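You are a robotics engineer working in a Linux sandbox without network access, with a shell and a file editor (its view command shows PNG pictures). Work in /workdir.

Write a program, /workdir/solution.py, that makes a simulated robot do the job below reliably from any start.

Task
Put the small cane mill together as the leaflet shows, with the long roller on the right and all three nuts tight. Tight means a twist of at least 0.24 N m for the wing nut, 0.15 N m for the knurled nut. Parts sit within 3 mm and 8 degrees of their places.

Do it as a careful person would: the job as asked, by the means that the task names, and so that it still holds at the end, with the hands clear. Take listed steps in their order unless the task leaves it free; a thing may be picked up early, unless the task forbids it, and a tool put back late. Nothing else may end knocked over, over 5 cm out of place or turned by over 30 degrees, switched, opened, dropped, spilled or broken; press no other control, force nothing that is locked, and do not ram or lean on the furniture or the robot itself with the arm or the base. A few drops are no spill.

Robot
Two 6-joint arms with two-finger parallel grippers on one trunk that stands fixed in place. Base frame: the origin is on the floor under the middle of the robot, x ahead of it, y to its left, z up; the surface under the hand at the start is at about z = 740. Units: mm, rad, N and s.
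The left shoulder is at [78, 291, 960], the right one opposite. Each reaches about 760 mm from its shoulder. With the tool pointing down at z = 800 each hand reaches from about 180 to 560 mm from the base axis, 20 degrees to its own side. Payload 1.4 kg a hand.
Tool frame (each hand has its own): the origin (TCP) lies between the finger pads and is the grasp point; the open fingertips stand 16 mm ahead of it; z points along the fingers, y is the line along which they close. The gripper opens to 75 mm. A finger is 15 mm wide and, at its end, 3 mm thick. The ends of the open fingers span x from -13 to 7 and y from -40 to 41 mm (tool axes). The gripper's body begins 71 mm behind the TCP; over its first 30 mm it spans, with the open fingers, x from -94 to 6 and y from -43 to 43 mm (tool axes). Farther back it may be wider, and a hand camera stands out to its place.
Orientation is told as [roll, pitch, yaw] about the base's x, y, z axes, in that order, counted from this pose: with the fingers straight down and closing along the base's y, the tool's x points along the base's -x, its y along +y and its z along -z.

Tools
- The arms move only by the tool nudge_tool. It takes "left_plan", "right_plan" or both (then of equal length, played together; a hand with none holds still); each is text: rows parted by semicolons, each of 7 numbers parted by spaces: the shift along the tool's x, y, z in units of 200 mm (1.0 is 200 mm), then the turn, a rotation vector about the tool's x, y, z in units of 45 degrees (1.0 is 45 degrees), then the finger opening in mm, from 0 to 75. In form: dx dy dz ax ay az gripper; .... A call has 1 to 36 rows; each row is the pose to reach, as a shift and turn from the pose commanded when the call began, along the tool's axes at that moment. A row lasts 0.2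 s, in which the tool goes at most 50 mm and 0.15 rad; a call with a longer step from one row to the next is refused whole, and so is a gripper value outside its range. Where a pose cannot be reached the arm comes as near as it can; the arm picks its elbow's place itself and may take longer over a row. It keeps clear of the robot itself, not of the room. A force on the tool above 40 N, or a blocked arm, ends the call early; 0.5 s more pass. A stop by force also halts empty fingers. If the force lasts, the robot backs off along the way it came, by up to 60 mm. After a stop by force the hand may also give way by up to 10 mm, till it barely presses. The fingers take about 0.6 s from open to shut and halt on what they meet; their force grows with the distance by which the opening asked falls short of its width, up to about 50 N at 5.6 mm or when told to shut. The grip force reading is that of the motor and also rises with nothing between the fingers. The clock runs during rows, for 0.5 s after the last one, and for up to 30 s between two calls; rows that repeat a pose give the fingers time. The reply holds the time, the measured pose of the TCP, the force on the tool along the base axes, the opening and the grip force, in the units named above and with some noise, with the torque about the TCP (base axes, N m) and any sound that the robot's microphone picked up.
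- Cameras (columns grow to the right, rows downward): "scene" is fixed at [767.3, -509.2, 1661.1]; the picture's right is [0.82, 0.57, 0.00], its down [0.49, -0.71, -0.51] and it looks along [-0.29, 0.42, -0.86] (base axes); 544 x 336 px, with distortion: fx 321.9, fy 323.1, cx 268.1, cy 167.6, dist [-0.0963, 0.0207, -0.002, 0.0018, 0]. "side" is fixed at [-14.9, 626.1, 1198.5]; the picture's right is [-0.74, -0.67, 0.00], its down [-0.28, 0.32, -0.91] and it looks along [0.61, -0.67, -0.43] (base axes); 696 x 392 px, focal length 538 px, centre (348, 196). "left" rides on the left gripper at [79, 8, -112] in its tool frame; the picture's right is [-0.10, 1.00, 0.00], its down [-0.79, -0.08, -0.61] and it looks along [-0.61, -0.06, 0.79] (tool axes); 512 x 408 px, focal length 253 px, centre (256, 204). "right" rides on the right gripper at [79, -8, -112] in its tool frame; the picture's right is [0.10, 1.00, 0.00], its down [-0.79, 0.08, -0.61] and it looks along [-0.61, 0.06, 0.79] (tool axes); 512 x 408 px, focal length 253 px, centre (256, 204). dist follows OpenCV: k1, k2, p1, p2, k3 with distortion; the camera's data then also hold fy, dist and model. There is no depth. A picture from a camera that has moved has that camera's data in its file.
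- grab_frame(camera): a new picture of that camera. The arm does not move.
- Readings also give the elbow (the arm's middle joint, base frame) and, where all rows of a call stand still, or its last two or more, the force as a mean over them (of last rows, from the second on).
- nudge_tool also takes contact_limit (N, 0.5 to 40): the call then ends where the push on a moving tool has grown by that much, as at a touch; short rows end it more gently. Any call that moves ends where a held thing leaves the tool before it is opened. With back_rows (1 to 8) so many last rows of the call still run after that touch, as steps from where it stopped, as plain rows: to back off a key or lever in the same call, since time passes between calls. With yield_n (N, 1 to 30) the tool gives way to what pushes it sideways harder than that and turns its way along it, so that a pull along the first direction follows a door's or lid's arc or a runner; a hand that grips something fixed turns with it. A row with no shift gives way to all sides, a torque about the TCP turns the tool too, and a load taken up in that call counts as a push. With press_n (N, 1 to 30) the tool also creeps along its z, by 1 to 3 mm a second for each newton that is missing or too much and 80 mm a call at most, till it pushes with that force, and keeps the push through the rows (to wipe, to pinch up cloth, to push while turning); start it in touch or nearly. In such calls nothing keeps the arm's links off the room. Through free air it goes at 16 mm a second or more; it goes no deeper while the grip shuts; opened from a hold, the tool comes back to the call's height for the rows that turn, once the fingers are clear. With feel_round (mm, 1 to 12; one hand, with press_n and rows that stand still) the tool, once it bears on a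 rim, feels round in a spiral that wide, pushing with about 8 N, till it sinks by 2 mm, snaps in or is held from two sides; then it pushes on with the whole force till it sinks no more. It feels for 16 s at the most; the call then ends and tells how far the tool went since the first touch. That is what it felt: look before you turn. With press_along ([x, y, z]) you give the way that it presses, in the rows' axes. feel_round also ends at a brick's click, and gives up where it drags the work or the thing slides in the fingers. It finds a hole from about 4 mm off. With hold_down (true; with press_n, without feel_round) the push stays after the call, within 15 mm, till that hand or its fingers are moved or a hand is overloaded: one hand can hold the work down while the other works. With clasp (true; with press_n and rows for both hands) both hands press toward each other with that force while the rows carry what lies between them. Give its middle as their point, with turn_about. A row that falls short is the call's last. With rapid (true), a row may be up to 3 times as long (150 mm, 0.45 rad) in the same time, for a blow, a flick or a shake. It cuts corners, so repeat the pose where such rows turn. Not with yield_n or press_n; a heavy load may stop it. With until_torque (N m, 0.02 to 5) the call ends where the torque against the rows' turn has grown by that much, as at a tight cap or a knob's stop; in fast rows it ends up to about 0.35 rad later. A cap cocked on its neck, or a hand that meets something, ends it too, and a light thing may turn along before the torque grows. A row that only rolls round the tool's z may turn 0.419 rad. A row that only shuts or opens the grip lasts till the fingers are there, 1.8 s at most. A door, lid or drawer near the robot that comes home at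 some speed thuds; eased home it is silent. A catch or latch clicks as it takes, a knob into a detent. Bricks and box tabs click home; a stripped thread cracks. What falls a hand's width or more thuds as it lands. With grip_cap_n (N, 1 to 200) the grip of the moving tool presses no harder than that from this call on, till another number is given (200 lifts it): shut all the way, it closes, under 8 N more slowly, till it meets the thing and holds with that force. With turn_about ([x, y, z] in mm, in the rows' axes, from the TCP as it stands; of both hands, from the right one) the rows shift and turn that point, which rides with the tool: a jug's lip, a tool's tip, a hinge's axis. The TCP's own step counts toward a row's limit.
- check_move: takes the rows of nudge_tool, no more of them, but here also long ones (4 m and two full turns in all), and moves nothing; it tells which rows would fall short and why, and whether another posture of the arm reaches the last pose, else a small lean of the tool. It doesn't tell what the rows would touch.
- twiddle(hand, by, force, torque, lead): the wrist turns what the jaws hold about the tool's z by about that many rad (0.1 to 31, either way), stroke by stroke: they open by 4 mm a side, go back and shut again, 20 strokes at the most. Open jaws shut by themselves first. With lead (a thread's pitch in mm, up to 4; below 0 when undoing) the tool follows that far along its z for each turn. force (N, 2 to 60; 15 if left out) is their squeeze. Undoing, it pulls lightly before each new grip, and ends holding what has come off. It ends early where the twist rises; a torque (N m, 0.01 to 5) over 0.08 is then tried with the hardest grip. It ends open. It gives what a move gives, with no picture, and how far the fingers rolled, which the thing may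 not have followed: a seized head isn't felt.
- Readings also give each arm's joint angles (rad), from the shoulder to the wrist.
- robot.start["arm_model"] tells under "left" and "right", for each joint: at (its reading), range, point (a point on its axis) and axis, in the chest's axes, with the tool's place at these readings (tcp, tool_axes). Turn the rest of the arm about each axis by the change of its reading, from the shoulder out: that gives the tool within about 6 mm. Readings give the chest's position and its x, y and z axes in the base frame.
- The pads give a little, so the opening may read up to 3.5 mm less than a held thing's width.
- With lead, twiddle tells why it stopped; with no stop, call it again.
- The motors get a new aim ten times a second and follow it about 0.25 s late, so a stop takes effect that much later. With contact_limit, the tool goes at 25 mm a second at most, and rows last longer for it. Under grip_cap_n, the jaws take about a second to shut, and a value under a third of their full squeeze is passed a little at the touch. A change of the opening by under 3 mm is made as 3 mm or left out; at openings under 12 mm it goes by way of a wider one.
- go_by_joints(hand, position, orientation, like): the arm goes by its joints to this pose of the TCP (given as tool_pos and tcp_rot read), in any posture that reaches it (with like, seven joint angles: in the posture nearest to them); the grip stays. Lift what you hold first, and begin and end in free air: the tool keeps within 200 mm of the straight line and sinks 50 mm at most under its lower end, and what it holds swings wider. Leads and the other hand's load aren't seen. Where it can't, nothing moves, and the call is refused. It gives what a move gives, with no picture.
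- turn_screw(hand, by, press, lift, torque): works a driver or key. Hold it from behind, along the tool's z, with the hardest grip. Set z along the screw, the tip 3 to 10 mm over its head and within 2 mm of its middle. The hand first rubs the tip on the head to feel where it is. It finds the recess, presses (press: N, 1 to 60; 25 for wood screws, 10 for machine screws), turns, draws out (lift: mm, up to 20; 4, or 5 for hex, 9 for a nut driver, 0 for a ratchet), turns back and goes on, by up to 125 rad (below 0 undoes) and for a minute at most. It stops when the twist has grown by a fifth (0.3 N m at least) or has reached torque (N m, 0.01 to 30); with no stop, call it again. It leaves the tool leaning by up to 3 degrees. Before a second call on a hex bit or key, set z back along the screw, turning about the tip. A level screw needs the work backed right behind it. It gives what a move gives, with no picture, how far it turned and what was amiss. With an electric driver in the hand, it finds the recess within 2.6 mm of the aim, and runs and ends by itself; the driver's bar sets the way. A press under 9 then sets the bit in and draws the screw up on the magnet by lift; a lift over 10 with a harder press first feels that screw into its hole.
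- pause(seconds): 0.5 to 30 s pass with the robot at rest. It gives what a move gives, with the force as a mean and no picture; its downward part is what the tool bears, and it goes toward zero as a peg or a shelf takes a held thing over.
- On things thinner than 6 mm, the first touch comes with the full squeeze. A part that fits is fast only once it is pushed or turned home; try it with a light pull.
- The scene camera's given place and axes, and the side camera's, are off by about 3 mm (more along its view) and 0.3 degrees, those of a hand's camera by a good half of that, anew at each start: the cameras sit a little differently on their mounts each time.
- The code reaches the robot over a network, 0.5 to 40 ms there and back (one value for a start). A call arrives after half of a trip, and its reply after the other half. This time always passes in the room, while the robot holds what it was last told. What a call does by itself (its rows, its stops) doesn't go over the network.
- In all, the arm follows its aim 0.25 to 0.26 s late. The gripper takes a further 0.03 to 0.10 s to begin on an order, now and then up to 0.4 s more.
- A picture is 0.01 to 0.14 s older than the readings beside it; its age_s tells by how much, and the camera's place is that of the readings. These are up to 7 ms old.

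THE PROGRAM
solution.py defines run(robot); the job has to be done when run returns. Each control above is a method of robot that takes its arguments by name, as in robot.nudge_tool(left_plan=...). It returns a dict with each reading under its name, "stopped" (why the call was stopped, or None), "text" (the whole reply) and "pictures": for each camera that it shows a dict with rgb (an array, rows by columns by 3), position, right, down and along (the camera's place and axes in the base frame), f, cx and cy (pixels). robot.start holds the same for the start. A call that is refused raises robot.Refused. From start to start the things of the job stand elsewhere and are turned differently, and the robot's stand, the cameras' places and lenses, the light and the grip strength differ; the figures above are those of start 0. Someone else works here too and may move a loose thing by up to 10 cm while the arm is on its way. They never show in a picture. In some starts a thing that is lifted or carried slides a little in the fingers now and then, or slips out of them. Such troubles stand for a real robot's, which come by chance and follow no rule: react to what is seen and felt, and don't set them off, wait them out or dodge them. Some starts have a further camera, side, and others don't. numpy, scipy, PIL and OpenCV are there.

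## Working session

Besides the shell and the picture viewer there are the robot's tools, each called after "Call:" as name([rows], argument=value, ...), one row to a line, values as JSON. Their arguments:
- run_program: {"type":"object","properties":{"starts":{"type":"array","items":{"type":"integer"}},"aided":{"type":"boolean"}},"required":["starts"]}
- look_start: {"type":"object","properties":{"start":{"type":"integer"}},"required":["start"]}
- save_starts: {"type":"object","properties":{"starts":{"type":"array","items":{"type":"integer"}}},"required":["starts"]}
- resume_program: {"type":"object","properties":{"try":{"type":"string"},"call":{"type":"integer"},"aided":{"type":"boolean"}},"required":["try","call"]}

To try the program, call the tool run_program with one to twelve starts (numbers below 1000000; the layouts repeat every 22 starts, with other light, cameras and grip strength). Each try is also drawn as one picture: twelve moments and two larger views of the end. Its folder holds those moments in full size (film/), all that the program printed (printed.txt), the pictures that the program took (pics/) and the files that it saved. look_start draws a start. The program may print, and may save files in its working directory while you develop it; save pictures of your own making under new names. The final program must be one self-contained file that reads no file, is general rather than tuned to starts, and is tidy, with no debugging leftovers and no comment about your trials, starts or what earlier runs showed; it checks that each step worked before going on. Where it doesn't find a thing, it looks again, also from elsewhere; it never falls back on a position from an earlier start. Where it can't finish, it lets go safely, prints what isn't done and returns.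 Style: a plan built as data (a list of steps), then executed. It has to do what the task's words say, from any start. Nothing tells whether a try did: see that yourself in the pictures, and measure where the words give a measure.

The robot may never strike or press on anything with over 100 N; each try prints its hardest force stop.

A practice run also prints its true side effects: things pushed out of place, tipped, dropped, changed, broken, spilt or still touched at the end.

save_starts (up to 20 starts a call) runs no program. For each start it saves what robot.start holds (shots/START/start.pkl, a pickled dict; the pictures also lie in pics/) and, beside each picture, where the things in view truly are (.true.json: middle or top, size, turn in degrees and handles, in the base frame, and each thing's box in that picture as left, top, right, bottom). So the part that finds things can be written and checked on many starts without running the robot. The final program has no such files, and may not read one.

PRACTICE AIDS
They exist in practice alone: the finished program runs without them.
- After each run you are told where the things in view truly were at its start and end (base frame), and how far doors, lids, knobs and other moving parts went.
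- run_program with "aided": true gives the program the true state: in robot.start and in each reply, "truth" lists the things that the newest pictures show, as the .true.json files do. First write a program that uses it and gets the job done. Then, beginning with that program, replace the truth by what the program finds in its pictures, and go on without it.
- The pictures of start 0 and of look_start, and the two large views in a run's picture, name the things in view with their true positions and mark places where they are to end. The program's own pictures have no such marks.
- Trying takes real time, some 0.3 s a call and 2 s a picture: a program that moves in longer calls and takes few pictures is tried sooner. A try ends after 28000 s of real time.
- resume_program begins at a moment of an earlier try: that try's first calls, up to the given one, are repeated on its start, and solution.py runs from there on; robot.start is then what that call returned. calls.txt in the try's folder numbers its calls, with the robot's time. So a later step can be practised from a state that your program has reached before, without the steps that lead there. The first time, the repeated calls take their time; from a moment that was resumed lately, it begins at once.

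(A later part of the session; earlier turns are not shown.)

```bash
cd /workdir && ls && wc -l src/*.py && cat harness.py && cat build.py && cat sub.py
```

```text
Cs.pkl
__pycache__
build.py
cal.pkl
cal1.py
cal2.py
col1.py
data.py
det1.py
det2.py
det3.py
det4.py
dev.py
err1.py
err2.py
err3.py
fing.py
fing2.py
grip1.py
harness.py
init_base.py
kin.py
kin0.py
mill.py
mills.pkl
mills.py
models.py
old
ov.py
pics
plan1.py
proto.py
rob.py
runs
shots
show.py
showcal.py
solution.py
src
start0
sub.py
t1.py
t2.py
t3.py
t4.py
t5.py
v
vis.py
   29 src/00_head.py
  141 src/10_geometry.py
  278 src/20_shapes.py
  207 src/30_sight.py
   99 src/40_belief.py
  228 src/50_arm.py
  265 src/60_world.py
  167 src/70_routes.py
  118 src/75_grips.py
  161 src/80_handling.py
  123 src/85_fitting.py
  141 src/90_nuts.py
  108 src/95_plan.py
 2065 total
from dev import *
import io,json,re,traceback
class Spy:
    def __init__(s,r,n=0): s.r,s.n,s.start,s.Refused,s.truth,s.last,s.clock=r,n,r.start,r.Refused,r.start.get('truth'),None,0
    def __getattr__(s,k):
        f=getattr(s.r,k)
        def g(**kw):
            s.n+=1; r=f(**kw); s.truth=r.get('truth') or s.truth
            if 'clock' in r: s.clock=r['clock']; s.last=r
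            if r.get('stopped'): print('  #%d stopped:'%s.n,r['stopped'])
            return r
        return g
class P(pickle.Pickler):
    def persistent_id(s,o):
        if isinstance(o,Spy): return 'robot'
        if isinstance(o,Shape): return next(k for k,v in SHAPES.items() if v is o)
def save(state,robot,tag=''):
    with open(f'state{robot.n}.pkl','wb') as f: P(f).dump(state)
    open('states.txt','a').write(f'{robot.n} {tag}\n')
def load(run,n,robot=None):
    class U(pickle.Unpickler):
        def persistent_load(s,k): return robot if k=='robot' else SHAPES[k]
    return U(open(f'/workdir/runs/{run}/state{n}.pkl','rb')).load()
_look=World.look; _shoot=World.shoot
def shoot(w,arm):
    w.pic=_shoot(w,arm); return w.pic
def look(w,arm,*things,**kw):
    r=_look(w,arm,*things,**kw); p=w.pic; w.pic=None
    with open('looks.pkl','ab') as f: pickle.dump(dict(png=cv2.imencode('.jpg',p.rgb[:,:,::-1],[1,97,cv2.IMWRITE_JPEG_SAMPLING_FACTOR,cv2.IMWRITE_JPEG_SAMPLING_FACTOR_444])[1],lens=dict(f=p.focal,cx=p.middle[0]+.5,cy=p.middle[1]+.5),n=w.robot.n,side=arm.side,cam=p.camera.pose,shares=r,focus=[(t.kind,t.pose) for t in things],things=[(t.kind,t.pose) for t in w.things],hands=[(t.kind,t.pose) for a in w.arms for t in a.parts if not(t.kind=='camera' and a is arm)]),f)
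    return r
World.shoot,World.look=shoot,look
def start_no(): return int(re.search(r'start(\d+)',os.getcwd()).group(1))
def cheat_survey(robot):
    w=World(robot)
    for a in w.arms: a.jump(a.posture(parking(a)))
    a=w.right; a.follow(stride(a,a.q,a.posture(pose((390,-130,970),tool_axes(12*DEG,0))),30)); p=w.shoot(a); w.pic=None
    assert w.find_mill(p)
    for n,T in truth_of(start_no()): w.admit(n,T)
    for t in w.things[1:]: w.belief.loosen(t.slot,[8,8,0,0,0,0])
    w.look(a); park(w,a); a=w.left
    a.follow(stride(a,a.q,a.posture(pose((390,130,970),tool_axes(-12*DEG,0))),30)); w.look(a); w.look(a); park(w,a)
    return w
def tru(w,t):
    c=[x for x in (w.robot.truth or []) if NAMES.get(x['name'])==t.kind]
    if not c: return '-'
    x=min(c,key=lambda x:np.linalg.norm(np.array(x['centre'])-t.position)); return 'true %s foot %s yaw %s tilt %s'%(x['centre'],x['foot_top_z'][0],x['yaw'],x['tilt'])
def rel(w,t):
    T=inverse(w.things[0].pose)@t.pose; return '%s lean %.1f yaw %.0f'%(T[:3,3],lean_of(T)/DEG,yaw_of(T)/DEG)
import glob
open('/workdir/mill.py','w').write(''.join(open(f).read() for f in sorted(glob.glob('/workdir/src/*.py'))).rstrip()+'\n')
def sub(f,a,b,n=1):
    import glob
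    f=glob.glob(f'/workdir/src/{f}*')[0] if f[0].isdigit() else f
    s=open(f).read(); assert a in s,(f,a); open(f,'w').write(s.replace(a,b,n))
def span(f,a,b,new):
    import glob
    f=glob.glob(f'/workdir/src/{f}*')[0] if f[0].isdigit() else f
    s=open(f).read(); i=s.index(a); j=s.index(b,i+1) if b else len(s); open(f,'w').write(s[:i]+new+s[j:])
```

```bash
cd /workdir && cat src/00_head.py src/10_geometry.py src/20_shapes.py
```

```text
"""Assemble the small cane mill with two soft arms and their hand cameras.

The arms' readings are several millimetres and degrees off, so everything is placed by sight:
edge models of the mill, its parts and the fingers are fitted to the hand cameras' pictures, and
one Kalman filter holds where the things and the hands are.  The job itself is the list PLAN at
the end of this file.  Units are mm, rad, N and s; torques are in N m.
"""
import itertools
from collections import namedtuple

import cv2
import numpy as np
from scipy.optimize import linear_sum_assignment
from scipy.spatial import ConvexHull
from scipy.spatial.transform import Rotation

TABLE = 740.0
UP = np.array([0.0, 0.0, 1.0])
FINGERS_DOWN = np.diag([-1.0, 1.0, -1.0])
NIB = np.array([1.5, 0, 15.8])
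SHOULDER = np.eye(6)[1]
QUARTER = np.pi / 2
DEG = np.pi / 180


class Trouble(Exception):
    """A step did not work out."""


# ---------------------------------------------------------------------------------- geometry

def rot(vector):
    return cv2.Rodrigues(np.array(vector, float))[0]


def rotvec(R):
    return Rotation.from_matrix(R[:3, :3]).as_rotvec()


def rot_z(angle):
    return rot([0, 0, angle])


def pose(position=(0, 0, 0), R=np.eye(3)):
    T = np.eye(4)
    T[:3, :3], T[:3, 3] = R, position
    return T


def flat_pose(x=0.0, y=0.0, z=0.0, yaw=0.0):
    return pose((x, y, z), rot_z(yaw))


def inverse(T):
    return pose(-T[:3, :3].T @ T[:3, 3], T[:3, :3].T)


def apply(T, points):
    return np.asarray(points) @ T[:3, :3].T + T[:3, 3]


def shifted(T, shift):
    return pose(T[:3, 3] + shift, T[:3, :3])


def swung(T, centre, angle):
    """The pose turned about the upright axis through the centre."""
    return flat_pose(*centre, angle) @ shifted(T, -centre)


def upright(T):
    return flat_pose(*T[:3, 3], yaw_of(T))


def between(A, B, share):
    """The pose that lies this share of the way from A to B."""
    turn = rotvec(B[:3, :3] @ A[:3, :3].T)
    return pose(A[:3, 3] + share * (B[:3, 3] - A[:3, 3]), rot(share * turn) @ A[:3, :3])


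def unit(v):
    return v / np.maximum(np.linalg.norm(v, axis=-1, keepdims=True), 1e-9)


def wrap(angle, period=2 * np.pi):
    return (angle + period / 2) % period - period / 2


def yaw_of(T):
    return np.arctan2(T[1, 0] - T[0, 1], T[0, 0] + T[1, 1])


def lean_of(T):
    return np.arccos(np.clip(T[2, 2], -1, 1))


def heading_of(T):
    return np.arctan2(-T[0, 1], T[1, 1])


def twists(axes, points):
    """Columns (velocity at the origin, spin) of turns about these axes through these points."""
    return np.vstack([np.cross(points, axes).T, np.transpose(axes)])


def adjoint(T):
    """Maps a small shift and turn in T's own axes to a twist in the base frame."""
    return np.hstack([np.vstack([T[:3, :3], np.zeros((3, 3))]), twists(T[:3, :3].T, T[:3, 3])])


def tool_axes(heading, tilt):
    """The tool pointing down, then tilted so that the fingers lead towards this heading."""
    return rot_z(heading) @ rot([0, -tilt, 0]) @ FINGERS_DOWN


class Linkage:
    """Kinematics of one arm, in closed form."""

    LOW = np.array([-2.583, -1.535, 0.035, -1.535, 0.035, -2.059])
    HIGH = np.array([3.019, 2.059, 3.054, 1.535, 3.106, 2.059])
    UPPER, FORE, WRIST, TOOL = 264.0, np.array([245.0, 0, 60]), 74.0, np.array([-44, 0, -166.3])

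    def __init__(self, side):
        self.sign = 1.0 if side == 'right' else -1.0
        self.foot = np.array([60.0, -300 * self.sign, 960])

    def chain(self, q):
        """The tool's pose, and a point on each joint's axis and that axis."""
        s = self.sign
        turret = rot_z(s * q[0])
        upper, fore, wrist = (turret @ rot([0, a, 0]) for a in np.cumsum(q[1:4] - [0, QUARTER, QUARTER]))
        shoulder = self.foot + 20 * turret[:, 0]
        elbow = shoulder + self.UPPER * upper[:, 2]
        pitch = elbow + fore @ self.FORE
        centre = pitch - self.WRIST * wrist[:, 2]
        hand = wrist @ rot([s * (QUARTER - q[4]), 0, 0]) @ rot_z(-s * q[5])
        points = np.array([self.foot, shoulder, elbow, pitch, centre, centre])
        axes = np.array([s * UP, *[turret[:, 1]] * 3, -s * wrist[:, 0], -s * hand[:, 2]])
        return pose(centre + hand @ self.TOOL, hand @ FINGERS_DOWN), points, axes

    def forward(self, q):
        return self.chain(q)[0]

    def jacobian(self, q, point):
        """How this point, carried by the tool, shifts and how the tool turns with each joint."""
        _, points, axes = self.chain(q)
        return np.vstack([np.cross(axes, point - points).T, axes.T])

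    def solve(self, T):
        """Joint angles for a tool pose; the elbow comes out straight where it is out of reach."""
        s = self.sign
        hand = T[:3, :3] @ FINGERS_DOWN
        centre = T[:3, 3] - hand @ self.TOOL - self.foot
        bearing = np.arctan2(centre[1], centre[0])
        M = rot_z(-bearing) @ hand
        pitch = np.arctan2(M[0, 2], M[2, 2])
        out = np.hypot(*centre[:2]) - 20 + self.WRIST * np.sin(pitch)
        up = centre[2] + self.WRIST * np.cos(pitch)
        a, b = self.UPPER, np.linalg.norm(self.FORE)
        bend = np.arccos(np.clip((out ** 2 + up ** 2 - a * a - b * b) / (2 * a * b), -1, 1))
        shoulder = np.arctan2(out, up) - np.arctan2(b * np.sin(bend), a + b * np.cos(bend))
        elbow = bend + np.arctan2(self.FORE[2], self.FORE[0])
        return np.array([s * bearing, shoulder, elbow, pitch - shoulder - elbow + np.pi,
                         QUARTER + s * np.arcsin(np.clip(M[1, 2], -1, 1)), -s * np.arctan2(M[1, 0], M[1, 1])])

    def room(self, q):
        """How far the joints are from their ends and from a stretched elbow."""
        return min((q - self.LOW).min(), (self.HIGH - q).min(), q[2] - 0.5)


# ------------------------------------------------------------------------------------ shapes

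class Shape:
    """A rigid body as a union of convex solids, with the edges that show on it."""

    def __init__(self, spacing=1.0):
        self.spacing = spacing
        self.solids, self.colours, self.creases, self.flanks = [], [], [], []
        self.colour, self.telltale = None, (np.inf, -np.inf)

    def paint(self, colour):
        self.colour = colour
        return self

    def told_by(self, radius, height):
        """Its edges within this radius and above this height tell it from a thing that looks alike."""
        self.telltale = radius, height
        return self

    def solid(self, points):
        self.solids.append(np.asarray(points, float))
        self.colours.append(self.colour)
        return self

    def steps(self, length):
        count = max(1, round(length / self.spacing))
        return (np.arange(count) + 0.5) / count

    def crease(self, points, tangents, face_a, face_b):
        self.creases.append(np.stack(np.broadcast_arrays(points, tangents, face_a, face_b), 1))

    def line(self, a, b, face_a, face_b):
        a, b = np.array(a, float), np.array(b, float)
        self.crease(a + self.steps(np.linalg.norm(b - a))[:, None] * (b - a), unit(b - a), face_a, face_b)

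    def circle(self, radius, centre, slope, facing):
        angle = 2 * np.pi * self.steps(2 * np.pi * radius)
        out = np.c_[np.cos(angle), np.sin(angle), 0 * angle]
        side = facing * UP if slope is None else unit(out + slope * UP)
        self.crease(centre + radius * out, np.cross(UP, out), side, facing * UP)

    def prism(self, outline, z0, z1, frame=np.eye(4)):
        """The outline is convex and runs anticlockwise."""
        low, high = (apply(frame, [(x, y, z) for x, y in outline]) for z in (z0, z1))
        top = frame[:3, 2]
        side = unit(np.cross(low - np.roll(low, 1, 0), top))
        for i in range(len(outline)):
            self.line(high[i - 1], high[i], side[i], top)
            self.line(low[i - 1], low[i], side[i], -top)
            self.line(low[i - 1], high[i - 1], side[i - 1], side[i])
        return self.solid(np.r_[low, high])

    def box(self, xs, ys, z0, z1):
        (x0, x1), (y0, y1) = sorted(xs), sorted(ys)
        return self.prism([(x0, y0), (x1, y0), (x1, y1), (x0, y1)], z0, z1)

    def lathe(self, profile, at=(0, 0)):
        """A convex turned body; the profile lists (height, radius) from the bottom up."""
        ring = [(np.cos(a), np.sin(a)) for a in np.arange(20) * np.pi / 10]
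        slopes = []
        for (z0, r0), (z1, r1) in zip(profile, profile[1:]):
            t = self.steps(z1 - z0)
            slopes.append((r0 - r1) / (z1 - z0))
            self.flanks.append(np.stack(np.broadcast_arrays(*at, z0 + t * (z1 - z0), r0 + t * (r1 - r0), slopes[-1]), 1))
        for end, facing in ((0, -1), (-1, 1)):
            self.circle(profile[end][1], np.r_[at, profile[end][0]], slopes[end], facing)
        return self.solid([(at[0] + r * c, at[1] + r * s, z) for z, r in profile for c, s in ring])

    def rod(self, radius, z0, z1, at=(0, 0)):
        return self.lathe([(z0, radius), (z1, radius)], at)

    def hole(self, radius, z, at=(0, 0)):
        self.circle(radius, np.r_[at, z], None, 1)
        return self

    def square_hole(self, half, z):
        corners = [(half, half, z), (-half, half, z), (-half, -half, z), (half, -half, z)]
        for i in range(4):
            self.line(corners[i - 1], corners[i], UP, UP)
        return self

    def finish(self):
        """Works out the solids' planes and skin, and drops the edges that are buried or flush."""
        hulls = [ConvexHull(points) for points in self.solids]
        planes = [np.unique(hull.equations.round(4), axis=0) for hull in hulls]
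        self.planes = np.vstack(planes).astype(np.float32)
        self.first = np.cumsum([0] + [len(p) for p in planes[:-1]])
        corners = np.vstack(self.solids)
        self.low, self.high = corners.min(0), corners.max(0)
        self.centre = (self.low + self.high) / 2
        self.radius = np.linalg.norm(corners - self.centre, axis=1).max()
        self.girth = np.linalg.norm(corners[:, :2], axis=1).max()
        skin = np.vstack([cover(hull.points[face]) for hull in hulls for face in hull.simplices])
        self.skin = thinned(skin, 2 + self.spacing)
        self.skin = self.skin[self.depth(self.skin) > -0.5]
        self.flanks = np.vstack([np.zeros((0, 5)), *self.flanks])
        self.creases = np.vstack([np.zeros((0, 4, 3)), *self.creases])
        points, tangents, face_a, face_b = self.creases.transpose(1, 0, 2)
        across = unit(np.cross(tangents, face_a))
        filled = sum(self.depth(points + 0.6 * (np.cos(a) * face_a + np.sin(a) * across)) < 0
                     for a in (np.arange(12) + 0.5) * np.pi / 6)
        drawn = (face_a * face_b).sum(1) > 0.999
        self.creases = self.creases[drawn | ((filled != 6) & (filled < 11))]
        return self

    def probes(self):
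        """Points spread through the body, by colour."""
        probes = {}
        for solid, colour in zip(self.solids, self.colours):
            hull = ConvexHull(solid.mean(0) + 0.75 * (solid - solid.mean(0)))
            probes.setdefault(colour, []).extend(np.vstack([cover(hull.points[face]) for face in hull.simplices]))
        return {colour: thinned(np.array(points), 2 + np.sqrt(len(self.skin)) / 4) for colour, points in probes.items()}

    def depth(self, points):
        """About the distance of each point from the body; negative inside it."""
        return np.maximum.reduceat(points @ self.planes[:, :3].T + self.planes[:, 3], self.first, axis=1).min(1)

    def gap(self, points, reach):
        """The least distance of the points from the body, as far as it is under the reach."""
        near = points[((points > self.low - reach) & (points < self.high + reach)).all(1)]
        return self.depth(near.astype(np.float32)).min(initial=reach)

    def hides(self, points, eye, grow=-0.25):
        """Which of the points this body, grown by so much, hides from the eye."""
        hidden = np.zeros(len(points), bool)
        rays, centre = unit(points - eye), self.centre - eye
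        near = np.flatnonzero(centre @ centre - (rays @ centre) ** 2 < (self.radius + 2 * abs(grow)) ** 2)
        if len(near):
            start = (self.planes[:, :3] @ eye + self.planes[:, 3] - grow).astype(np.float32)
            rate = (points[near] - eye).astype(np.float32) @ self.planes[:, :3].T
            cross = -start / np.where(rate == 0, 1e-9, rate)
            enter = np.maximum.reduceat(np.where(rate < 0, cross, 0), self.first, axis=1)
            leave = np.minimum.reduceat(np.where(rate >= 0, cross, 1), self.first, axis=1)
            hidden[near] = (enter < leave).any(1)
        return hidden

    def edges(self, eye):
        """Points and tangents of the creases and outlines that face the eye."""
        points, tangents, face_a, face_b = self.creases.transpose(1, 0, 2)
        sight = unit(eye - points)
        facing = np.maximum((sight * face_a).sum(1), (sight * face_b).sum(1)) > 0.04
        found = [(points[facing], tangents[facing])]
        x, y, z, radius, slope = self.flanks.T
        grazing = (radius - slope * (eye[2] - z)) / np.hypot(eye[0] - x, eye[1] - y)
        shows = abs(grazing) < 0.95
        for side in (1, -1):
            angle = np.arctan2(eye[1] - y, eye[0] - x) + side * np.arccos(np.clip(grazing, -1, 1))
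            out = np.c_[np.cos(angle), np.sin(angle), 0 * angle]
            found.append(((np.c_[x, y, z] + radius[:, None] * out)[shows], unit(UP - slope[:, None] * out)[shows]))
        return tuple(np.vstack(each) for each in zip(*found))


def cover(triangle, spacing=2.5):
    """Points all over a triangle."""
    a, b, c = min((np.roll(triangle, k, 0) for k in range(3)), key=lambda t: np.linalg.norm(t[1] - t[2]))
    along = np.linspace(0, 1, int(np.linalg.norm(b - a) / spacing) + 2)[:, None, None]
    across = np.linspace(0, 1, int(np.linalg.norm(c - b) / spacing) + 2)[:, None]
    return (a + along * (b - a + across * (c - b))).reshape(-1, 3)


def thinned(points, spacing):
    return points[np.unique(np.round(points / spacing) @ [1, 1e3, 1e6], return_index=True)[1]]


def both(half):
    return -half, half


def mill_shape():
    """The bolted base: x points away from its spout and the origin lies on the table."""
    s = Shape(2.5).paint('green')
    s.box(both(49.1), both(114.4), 0, 8.1).box(both(35.3), both(103.1), 8.1, 39.5)
    s.box((32.4, 35.9), both(63.8), 39.5, 47).box((-83.3, -35.3), both(31.3), 24.8, 39.6)
    s.box((-83.8, -80.2), both(31.8), 39.6, 47.2).rod(18.5, 39.6, 48.2, (-59.1, 0)).hole(15.05, 48.2, (-59.1, 0))
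    for k in both(1):
        s.box(both(35.9), (60.3 * k, 63.8 * k), 39.5, 47).box((-35.9, -32.4), (28.2 * k, 63.8 * k), 39.5, 47)
        s.box((-83.8, -35.9), (28.2 * k, 31.8 * k), 39.6, 47.2)
        s.rod(13.9, 39.5, 51.3, (0, 24 * k)).hole(9.35, 51.3, (0, 24 * k))
        s.lathe([(39.5, 14), (118.2, 10.8)], (0, 85.1 * k))
    for k in both(1):
        s.paint('steel').rod(3.9, 118.2, 142.7, (0, 85.1 * k))
    return s


def roller_shape(square_top):
    s = Shape(1.5).paint('steel').rod(5.5, 0, 14).rod(21.8, 14, 69).rod(5.5, 69, 83.4)
    return s.box(both(4.1), both(4.1), 83.4, square_top)


def plate_shape():
    s = Shape(1.5).paint('green').box(both(100), both(16), 0, 10)
    for k in both(1):
        s.hole(6.3, 10, (24 * k, 0)).hole(4.45, 10, (85.1 * k, 0))
    return s


def gear_shape():
    s = Shape().paint('red').rod(19.65, 0, 8.2).box(both(8.5), both(8.5), 8.2, 18.1).square_hole(4.8, 18.1)
    for k in range(12):
        s.prism([(18.65, -3.2), (27.1, -0.8), (27.1, 0.8), (18.65, 3.2)], 0, 8.2, flat_pose(yaw=k * np.pi / 6))
    return s


def crank_shape():
    s = Shape(1.5).paint('black').box(both(10), both(10), 0, 13.2).square_hole(5.4, 13.2)
    s.box((10, 111.2), both(5.5), 0, 9.3)
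    return s.paint('wood').lathe([(9.3, 6.6), (22, 11.2), (47, 11.2), (59, 8)], (102.1, 0))


def wing_nut_shape():
    s = Shape().paint('steel').lathe([(0, 9.0), (10.6, 7.6)]).hole(4, 10.6)
    for yaw in (0, np.pi):
        s.prism([(7, 0.9), (14.1, 8), (18.15, 13.8), (18, 20.5), (11.9, 20.6), (7, 10.6)], -1.8, 1.8,
                pose(R=rot_z(yaw) @ rot([QUARTER, 0, 0])))
    return s


def rest_shape():
    s = Shape(2).paint('wood')
    for k in both(1):
        s.box((54.4 * k, 65.9 * k), both(29.6), 0, 12)
    return s


# Sections through a finger of the shut gripper, from the tip back: z, near x, far x, inner y, outer y.
FINGER = [(15.8, 5.7, -2.8, 0.05, 2.45), (3.8, 5.9, -14.7, 0.05, 4.6), (-12.7, 6.1, -29.3, 0.85, 7.5),
          (-36.3, 6.4, -51.3, 2.5, 17.1), (-50, 6.6, -91, 3.4, 22.7), (-66, 6.6, -91, 3.4, 25)]


def finger_shape(side):
    """The finger on this side of the tool's y; its edges are the outline that the hand camera sees."""
    s = Shape(1.5)
    rings = np.array([[(far, side * inner, z), (near, side * outer, z), (near, side * inner, z), (far, side * outer, z)]
                      for z, near, far, inner, outer in FINGER])
    for a, b in zip(rings, rings[1:]):
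        s.solid(np.r_[a, b])
    for a, b in zip(rings, rings[1:4]):
        for corner in (0, 1):
            s.line(a[corner], b[corner], (1, 0, 0), (1, 0, 0))
    return s.solid(list(itertools.product((-92, 7), (-22 * side, 25 * side), (-72, -62))))


def palm_shape():
    """The gripper's body and the wrist motor behind it."""
    s = Shape(4)
    for xs, ys, zs in (((-94, 7), 43, (-95, -71)), ((-74, -12), 30, (-140, -95)), ((-135, -14), 31, (-200, -136))):
        s.solid(list(itertools.product(xs, both(ys), zs)))
    return s


def camera_shape():
    """The hand camera and its stalk, in the tool's axes."""
    s = Shape(3).solid(list(itertools.product((74, 108), both(22), (-144, -110))))
    return s.solid(list(itertools.product((-14, 74), both(14), (-136, -120))))


SHAPES = {
    'mill': mill_shape(),
    'strainer': Shape().paint('steel').rod(14.5, 0, 27).lathe([(27, 14.5), (30, 11.5)]),
    'bush': Shape().paint('brass').rod(8.45, 0, 10.7).rod(12.9, 10.7, 20).hole(7.3, 20).told_by(9, 19),
    'short roller': roller_shape(102).told_by(9, 95),
    'long roller': roller_shape(113.8).rod(2.75, 113.8, 127).told_by(9, 104),
    'plate': plate_shape(),
    'wing nut': wing_nut_shape(),
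    'gear': gear_shape(),
    'crank': crank_shape(),
    'knurled nut': Shape().paint('brass').rod(12.7, 0.7, 14).hole(3, 14).told_by(9, 13),
    'block': Shape(3).paint('wood').box(both(70), both(30), 0, 22),
    'rest': rest_shape(),
    'finger -': finger_shape(-1),
    'finger +': finger_shape(1),
    'palm': palm_shape(),
    'camera': camera_shape(),
}
for shape in SHAPES.values():
    shape.finish()
```

```bash
cd /workdir && cat src/30_sight.py src/40_belief.py
```

```text
# ------------------------------------------------------------------------------------- sight

def bench(spacing):
    """A grid of points on the part of the table that the arms can reach."""
    points = np.stack(np.meshgrid(np.arange(260, 760, spacing), np.arange(-620, 620, spacing), TABLE), -1).reshape(-1, 3)
    return points[np.hypot(points[:, 0] - 60, abs(points[:, 1]) - 300) < 740]


class Picture:
    """One picture of a hand camera, with the measurements that model fitting needs."""

    BINS = 8

    def __init__(self, data, camera):
        self.camera, self.rgb = camera, data['rgb']
        self.focal, self.middle = data['f'], np.array([data['cx'], data['cy']]) - 0.5
        self.size = np.array(self.rgb.shape[1::-1])
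        self.tones = cv2.GaussianBlur((255 * (self.rgb / 255) ** 0.6).astype(np.float32), (0, 0), 0.6)
        gx, gy = (cv2.Sobel(self.tones, -1, *order, scale=1 / 8) for order in ((1, 0), (0, 1)))
        xx, xy, yy = ((a * b).sum(2) for a, b in ((gx, gx), (gx, gy), (gy, gy)))
        power = xx + yy + 1e-3
        self.faint = max(4.0, 2.5 * float(np.sqrt(np.median(power))))
        strength = 255 * power / (power + self.faint ** 2)
        self.slopes = [np.uint8(((xx * c * c + 2 * xy * c * s + yy * s * s) / power) ** 4 * strength)
                       for a in np.arange(self.BINS) * np.pi / self.BINS for c, s in [np.float32([np.cos(a), np.sin(a)])]]
        self.tensor = cv2.GaussianBlur(np.dstack([xx, 2 * xy, yy]), (0, 0), 1.0)
        self.spreads, self.hands = {}, []
        self.fix()

    def fix(self):
        """Takes over where the camera is now believed to be."""
        self.pose = self.camera.pose
        self.eye = self.pose[:3, 3]

    def carry(self, change):
        """Goes along with a change in where the whole scene is believed to be."""
        self.pose, self.hands = change @ self.pose, [(shape, change @ T) for shape, T in self.hands]
        self.eye = self.pose[:3, 3]
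        return self

    def project(self, points):
        seen = (points - self.eye) @ self.pose[:3, :3]
        return self.focal * seen[..., :2] / np.maximum(seen[..., 2:], 1) + self.middle, seen

    def holds(self, pixels, seen, border=3):
        return (seen[..., 2] > 20) & (pixels > border).all(-1) & (pixels < self.size - 1 - border).all(-1)

    def flow(self, points):
        """The points' pixels, and how these move as the points do."""
        pixels, seen = self.project(points)
        across, along = self.pose[:3, :2].T, self.pose[:3, 2]
        return pixels, (self.focal * across - (pixels - self.middle)[:, :, None] * along) / seen[:, 2, None, None]

    def outline(self, shape, T):
        """The pixels that a shape covers."""
        mask = np.zeros(self.rgb.shape[:2], np.uint8)
        for solid in shape.solids:
            pixels, seen = self.project(apply(T, solid))
            if seen[:, 2].min() > 5:
                cv2.fillConvexPoly(mask, cv2.convexHull((pixels * 16).astype(np.int32)), 1, shift=4)
        return mask

    def colours(self, hidden):
        """Maps of how much each pixel speaks for each colour, from -5 to 5, judged against the table's own."""
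        logs = np.log(cv2.GaussianBlur(self.rgb.astype(np.float32), (0, 0), 0.7) + 6)
        tints = logs[..., [0, 2, 1]] - logs[..., 1:2] * np.float32([1, 1, 0])
        spots, seen = self.project(bench(20))
        column, row = spots[self.holds(spots, seen)].astype(int).T
        red, blue, light = np.moveaxis(tints - np.median(tints[row, column][~hidden[row, column]], 0), 2, 0)
        grey = (red > -0.2) & (red < 0.08 - 0.2 * blue) & (blue > -0.3)
        brass = (blue < -0.25) & (red > 0.05) & (red < 0.1 - 0.33 * blue)
        classes = {'green': red < -0.25, 'red': (red > 0.45) & (blue > -0.4), 'brass': brass,
                   'wood': (red > 0.08) & (red < 0.4) & ~brass, 'black': (abs(red) < 0.2) & (light < -1.05),
                   'steel': grey & (light > -1.7) & (light < np.where(blue > 0.12, 0.05, -0.4))}
        against = np.where(light > -1.2, -5, -1)
        return {name: np.int8(np.where(match, 5, against) * ~hidden) for name, match in classes.items()}

    def sample(self, chart, spots, offsets):
        """The chart's values at each spot plus each offset; zero outside the picture."""
        lens = np.array([[self.focal, 0, self.middle[0]], [0, self.focal, self.middle[1]], [0, 0, 1]]) @ self.pose[:3, :3].T
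        x, y, z = np.float32(lens @ (spots - self.eye).T)[:, None] + np.float32(lens @ offsets.T)[:, :, None]
        z = np.maximum(z, 1)
        return cv2.remap(chart, x / z, y / z, cv2.INTER_NEAREST) / np.float32(5)

    def agreement(self, pixels, normals, slack):
        """How much the pixels look like edges with their normals, give or take so many pixels."""
        if slack not in self.spreads:
            disc = cv2.getStructuringElement(cv2.MORPH_ELLIPSE, (2 * slack - 1,) * 2)
            self.spreads[slack] = np.stack([cv2.GaussianBlur(cv2.dilate(s, disc), (0, 0), 0.5 * slack) for s in self.slopes])
        bins = np.round(np.arctan2(normals[:, 1], normals[:, 0]) * self.BINS / np.pi).astype(int) % self.BINS
        spots = np.clip(pixels + 0.5, 0, self.size - 1).astype(np.int32)
        return self.spreads[slack][bins, spots[..., 1], spots[..., 0]].mean(-1) / 255

    def nearest_edges(self, pixels, normals, reach):
        """The offset along each normal to the likeliest edge, and how clear that edge is."""
        offsets = np.arange(-reach - 1, reach + 1.01, 0.5)
        line = 0
        for step in (-1, 0, 1):
            spots = (pixels + step * normals[:, ::-1] * [1, -1])[:, None] + offsets[:, None] * normals[:, None]
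            line = line + cv2.remap(self.tones, spots.astype(np.float32), None, cv2.INTER_CUBIC,
                                    borderMode=cv2.BORDER_REPLICATE) / 3
        slope, offsets = np.linalg.norm(line[:, 2:] - line[:, :-2], axis=2), offsets[2:-2]
        trio = slope[:, :-2], slope[:, 1:-1], slope[:, 2:]
        score = ((trio[1] > trio[0]) & (trio[1] >= trio[2])) * np.sqrt(trio[1]) * np.exp(-(offsets / reach) ** 2)
        rows, best = np.arange(len(pixels)), score.argmax(1)
        a, b, c = (part[rows, best] for part in trio)
        peak = score[rows, best] > 0
        found = offsets[best] + peak * 0.25 * (c - a) / np.maximum(2 * b - a - c, 1e-6)
        tensor = cv2.remap(self.tensor, np.float32(pixels + found[:, None] * normals)[None], None, cv2.INTER_LINEAR)[0]
        straight = (tensor * normals[:, [0, 0, 1]] * normals[:, [0, 1, 1]]).sum(1) / (tensor[:, 0] + tensor[:, 2] + 1e-3)
        return found, peak * np.minimum(straight / 0.9, 1) ** 3 * b ** 4 / (b ** 4 + self.faint ** 4)


Fit = namedtuple('Fit', 'pose spread share telltale count')


class Fitter:
    """Fits the edges of one shape to one picture; screens are the (shape, pose) that may hide it."""

    MOST = 260
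    SIZE_ERROR = 0.4

    def __init__(self, picture, shape, screens):
        self.picture, self.shape, self.screens = picture, shape, screens
        self.random = np.random.default_rng(0)

    def unhidden(self, T, points):
        """The indices of those of the shape's points that nothing hides."""
        keep = np.flatnonzero(~self.shape.hides(points, apply(inverse(T), self.picture.eye)))
        for shape, S in self.screens:
            back = inverse(S)
            keep = keep[~shape.hides(apply(back @ T, points[keep]), apply(back, self.picture.eye), 0.8)]
        return keep

    def greenness(self, T):
        """How much of the shape's place in the picture has the mill's colour."""
        skin = self.shape.skin
        pixels, seen = self.picture.project(apply(T, skin[self.unhidden(T, skin)]))
        column, row = pixels[self.picture.holds(pixels, seen)].astype(int).T
        red, green, _ = self.picture.rgb[row, column].T
        return (red + 4.0 < 0.75 * green).sum() / max(1, len(red))

    def visible(self, T):
        """The edge points in plain view at this pose, about evenly spread over the picture."""
        picture, eye = self.picture, apply(inverse(T), self.picture.eye)
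        points, tangents = self.shape.edges(eye)
        pixels, seen = picture.project(apply(T, points))
        stride = self.shape.spacing * picture.focal / np.maximum(seen[:, 2], 1)
        stride *= np.linalg.norm(np.cross(tangents, unit(points - eye)), axis=1)
        weight = np.cumsum(np.minimum(stride / 1.5, 1) * picture.holds(pixels, seen))
        keep = np.flatnonzero(np.diff(np.floor(weight * min(1, 3 * self.MOST / weight.max(initial=1))), prepend=0))
        keep = keep[self.unhidden(T, points[keep])]
        keep = keep[np.linspace(0, len(keep) - 1, min(len(keep), self.MOST)).astype(int)]
        return points[keep], tangents[keep]

    def linearise(self, T, points, tangents):
        """Pixels, edge normals, and how the pixels move with a small change of the pose."""
        pixels, flow = self.picture.flow(apply(T, points))
        flow = flow @ T[:3, :3]
        normals = unit(np.einsum('nij,nj->ni', flow, tangents))[:, ::-1] * [1, -1]
        return pixels, normals, np.concatenate([flow, np.cross(points[:, None], flow)], 2)

    def fit(self, guess, spread, widest=np.inf):
        """The likeliest pose near the guess, whose error has this covariance; None if too little shows.

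        The search keeps within about the widest number of pixels.
        """
        root, z = np.linalg.cholesky(spread), np.zeros(6)

        def at(z):
            change = root @ z
            return guess @ pose(change[:3], rot(change[3:]))

        edges = self.visible(guess)
        for slack, sweep in ((4, widest), (2, 5), (1, 2)):
            if len(edges[0]) < 25:
                return None
            pixels, normals, motion = self.linearise(at(z), *(part[::2] for part in edges))
            motion = motion @ root
            power, ways = np.linalg.eigh(np.einsum('nij,nik->jk', motion, motion) / len(motion))
            if power[-1] > (0.5 * slack) ** 2:
                draws = self.random.normal(size=(int(min(4000, 300 + 400 * power[-1] / slack ** 2)), 6))
                draws[0] = 0
                draws = draws / np.sqrt(1 / 1.4 ** 2 + np.maximum(power, 0) / sweep ** 2) @ ways.T
                moved = pixels + (draws @ motion.reshape(-1, 6).T).reshape(len(draws), -1, 2)
                score = self.picture.agreement(moved, normals, slack) - 0.003 * ((z + draws) ** 2).sum(1)
                z = z + draws[score.argmax()]
                edges = self.visible(at(z))
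        if len(edges[0]) < 25:
            return None
        for reach in (3, 2, 2):
            pixels, normals, motion = self.linearise(at(z), *edges)
            offsets, clear = self.picture.nearest_edges(pixels, normals, reach)
            rows = np.einsum('ni,nij->nj', normals, motion)
            swell = ((edges[0] - self.shape.centre) * rows[:, :3]).sum(1) * self.SIZE_ERROR / self.shape.radius
            rows, step = np.c_[rows @ root, swell], np.zeros(7)
            for scale in (reach / 2, reach / 3, reach / 4, reach / 4):
                weights = clear / (1 + ((offsets - rows @ step) / scale) ** 2) * 4 / (1 + len(rows) / 80)
                information = np.eye(7) + rows.T @ (rows * weights[:, None])
                step = np.linalg.solve(information, rows.T @ (weights * offsets) - np.r_[z, 0])
            z = z + step[:6]
        matches = clear * np.exp(-((offsets - rows @ step) / 0.8) ** 2)
        telling = (np.hypot(*edges[0].T[:2]) < self.shape.telltale[0]) & (edges[0][:, 2] > self.shape.telltale[1])
        return Fit(at(z), root @ np.linalg.inv(information)[:6, :6] @ root.T, matches.mean() - 0.002 * z @ z,
                   (matches[telling].sum() + 1) / (telling.sum() + 3), len(rows))


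# ------------------------------------------------------------------------------------ belief

class Belief:
    """A Kalman filter over the errors of all frames."""

    SIZE = 200

    def __init__(self):
        self.spread = np.zeros((self.SIZE, self.SIZE))
        self.frames, self.used = [], 0

    def enrol(self, frame, sigmas):
        slot = slice(self.used, self.used + len(sigmas))
        self.used = slot.stop
        self.frames.append(frame)
        self.forget(slot, sigmas)
        return slot

    def forget(self, slot, sigmas):
        self.spread[slot], self.spread[:, slot] = 0, 0
        self.loosen(slot, sigmas)

    def loosen(self, slot, sigmas):
        """Adds errors of these sizes or, given a matrix, along its columns."""
        root = np.diag(sigmas) if np.ndim(sigmas) == 1 else sigmas
        self.spread[slot, slot] += root @ root.T

    def transform(self, slot, rows):
        """The errors in this slot become these combinations of all errors."""
        self.spread[slot] = rows @ self.spread
        self.spread[:, slot] = self.spread @ rows.T

    def relation(self, frame, other):
        """How the errors move one frame against another (or the room), in the first one's axes."""
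        return adjoint(inverse(frame.pose)) @ (frame.jacobian() - (other.jacobian() if other else 0))

    def observe(self, frame, other, relative, before, after):
        """Takes in a frame's pose against another, whose covariance a measurement shrank from before to after."""
        gain = np.linalg.solve(before, self.relation(frame, other) @ self.spread).T
        self.spread -= gain @ (before - after) @ gain.T
        self.spread = (self.spread + self.spread.T) / 2
        start = inverse(other.pose) @ frame.pose
        miss = difference(start, relative)
        goal = self.relation(frame, other) @ gain @ miss
        for _ in range(3):
            change = gain @ miss
            for each in self.frames:
                each.correct(change[each.slot])
            miss = goal - difference(start, inverse(other.pose) @ frame.pose)


def difference(A, B):
    """The shift and turn from pose A to pose B, in A's axes."""
    D = inverse(A) @ B
    return np.r_[D[:3, 3], rotvec(D)]


class Frame:
    """An uncertain pose that rides on a parent frame, or stands in the room."""

    def __init__(self, belief, parent, local, sigmas):
        self.belief, self.parent, self.local = belief, parent, local
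        self.slot = belief.enrol(self, sigmas)

    @property
    def pose(self):
        return self.parent.pose @ self.local if self.parent else self.local

    @property
    def position(self):
        return self.pose[:3, 3]

    def jacobian(self):
        J = self.parent.jacobian() if self.parent else np.zeros((6, Belief.SIZE))
        J[:, self.slot] += adjoint(self.pose)
        return J

    def correct(self, change):
        self.local = self.local @ pose(change[:3], rot(change[3:]))

    def put(self, parent, local, sigmas):
        self.parent, self.local = parent, local
        self.belief.forget(self.slot, sigmas)

    def hand_to(self, parent, sigmas):
        """From now on it rides on another parent; the change jolts it by so much."""
        self.belief.transform(self.slot, self.belief.relation(self, parent))
        self.parent, self.local = parent, inverse(parent.pose) @ self.pose if parent else self.pose
        self.belief.loosen(self.slot, sigmas)


class Thing(Frame):
    """A body with a shape."""

    def __init__(self, belief, kind, parent=None, local=np.eye(4), sigmas=(0,) * 6):
        super().__init__(belief, parent, local, sigmas)
        self.kind, self.shape = kind, SHAPES[kind]
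```

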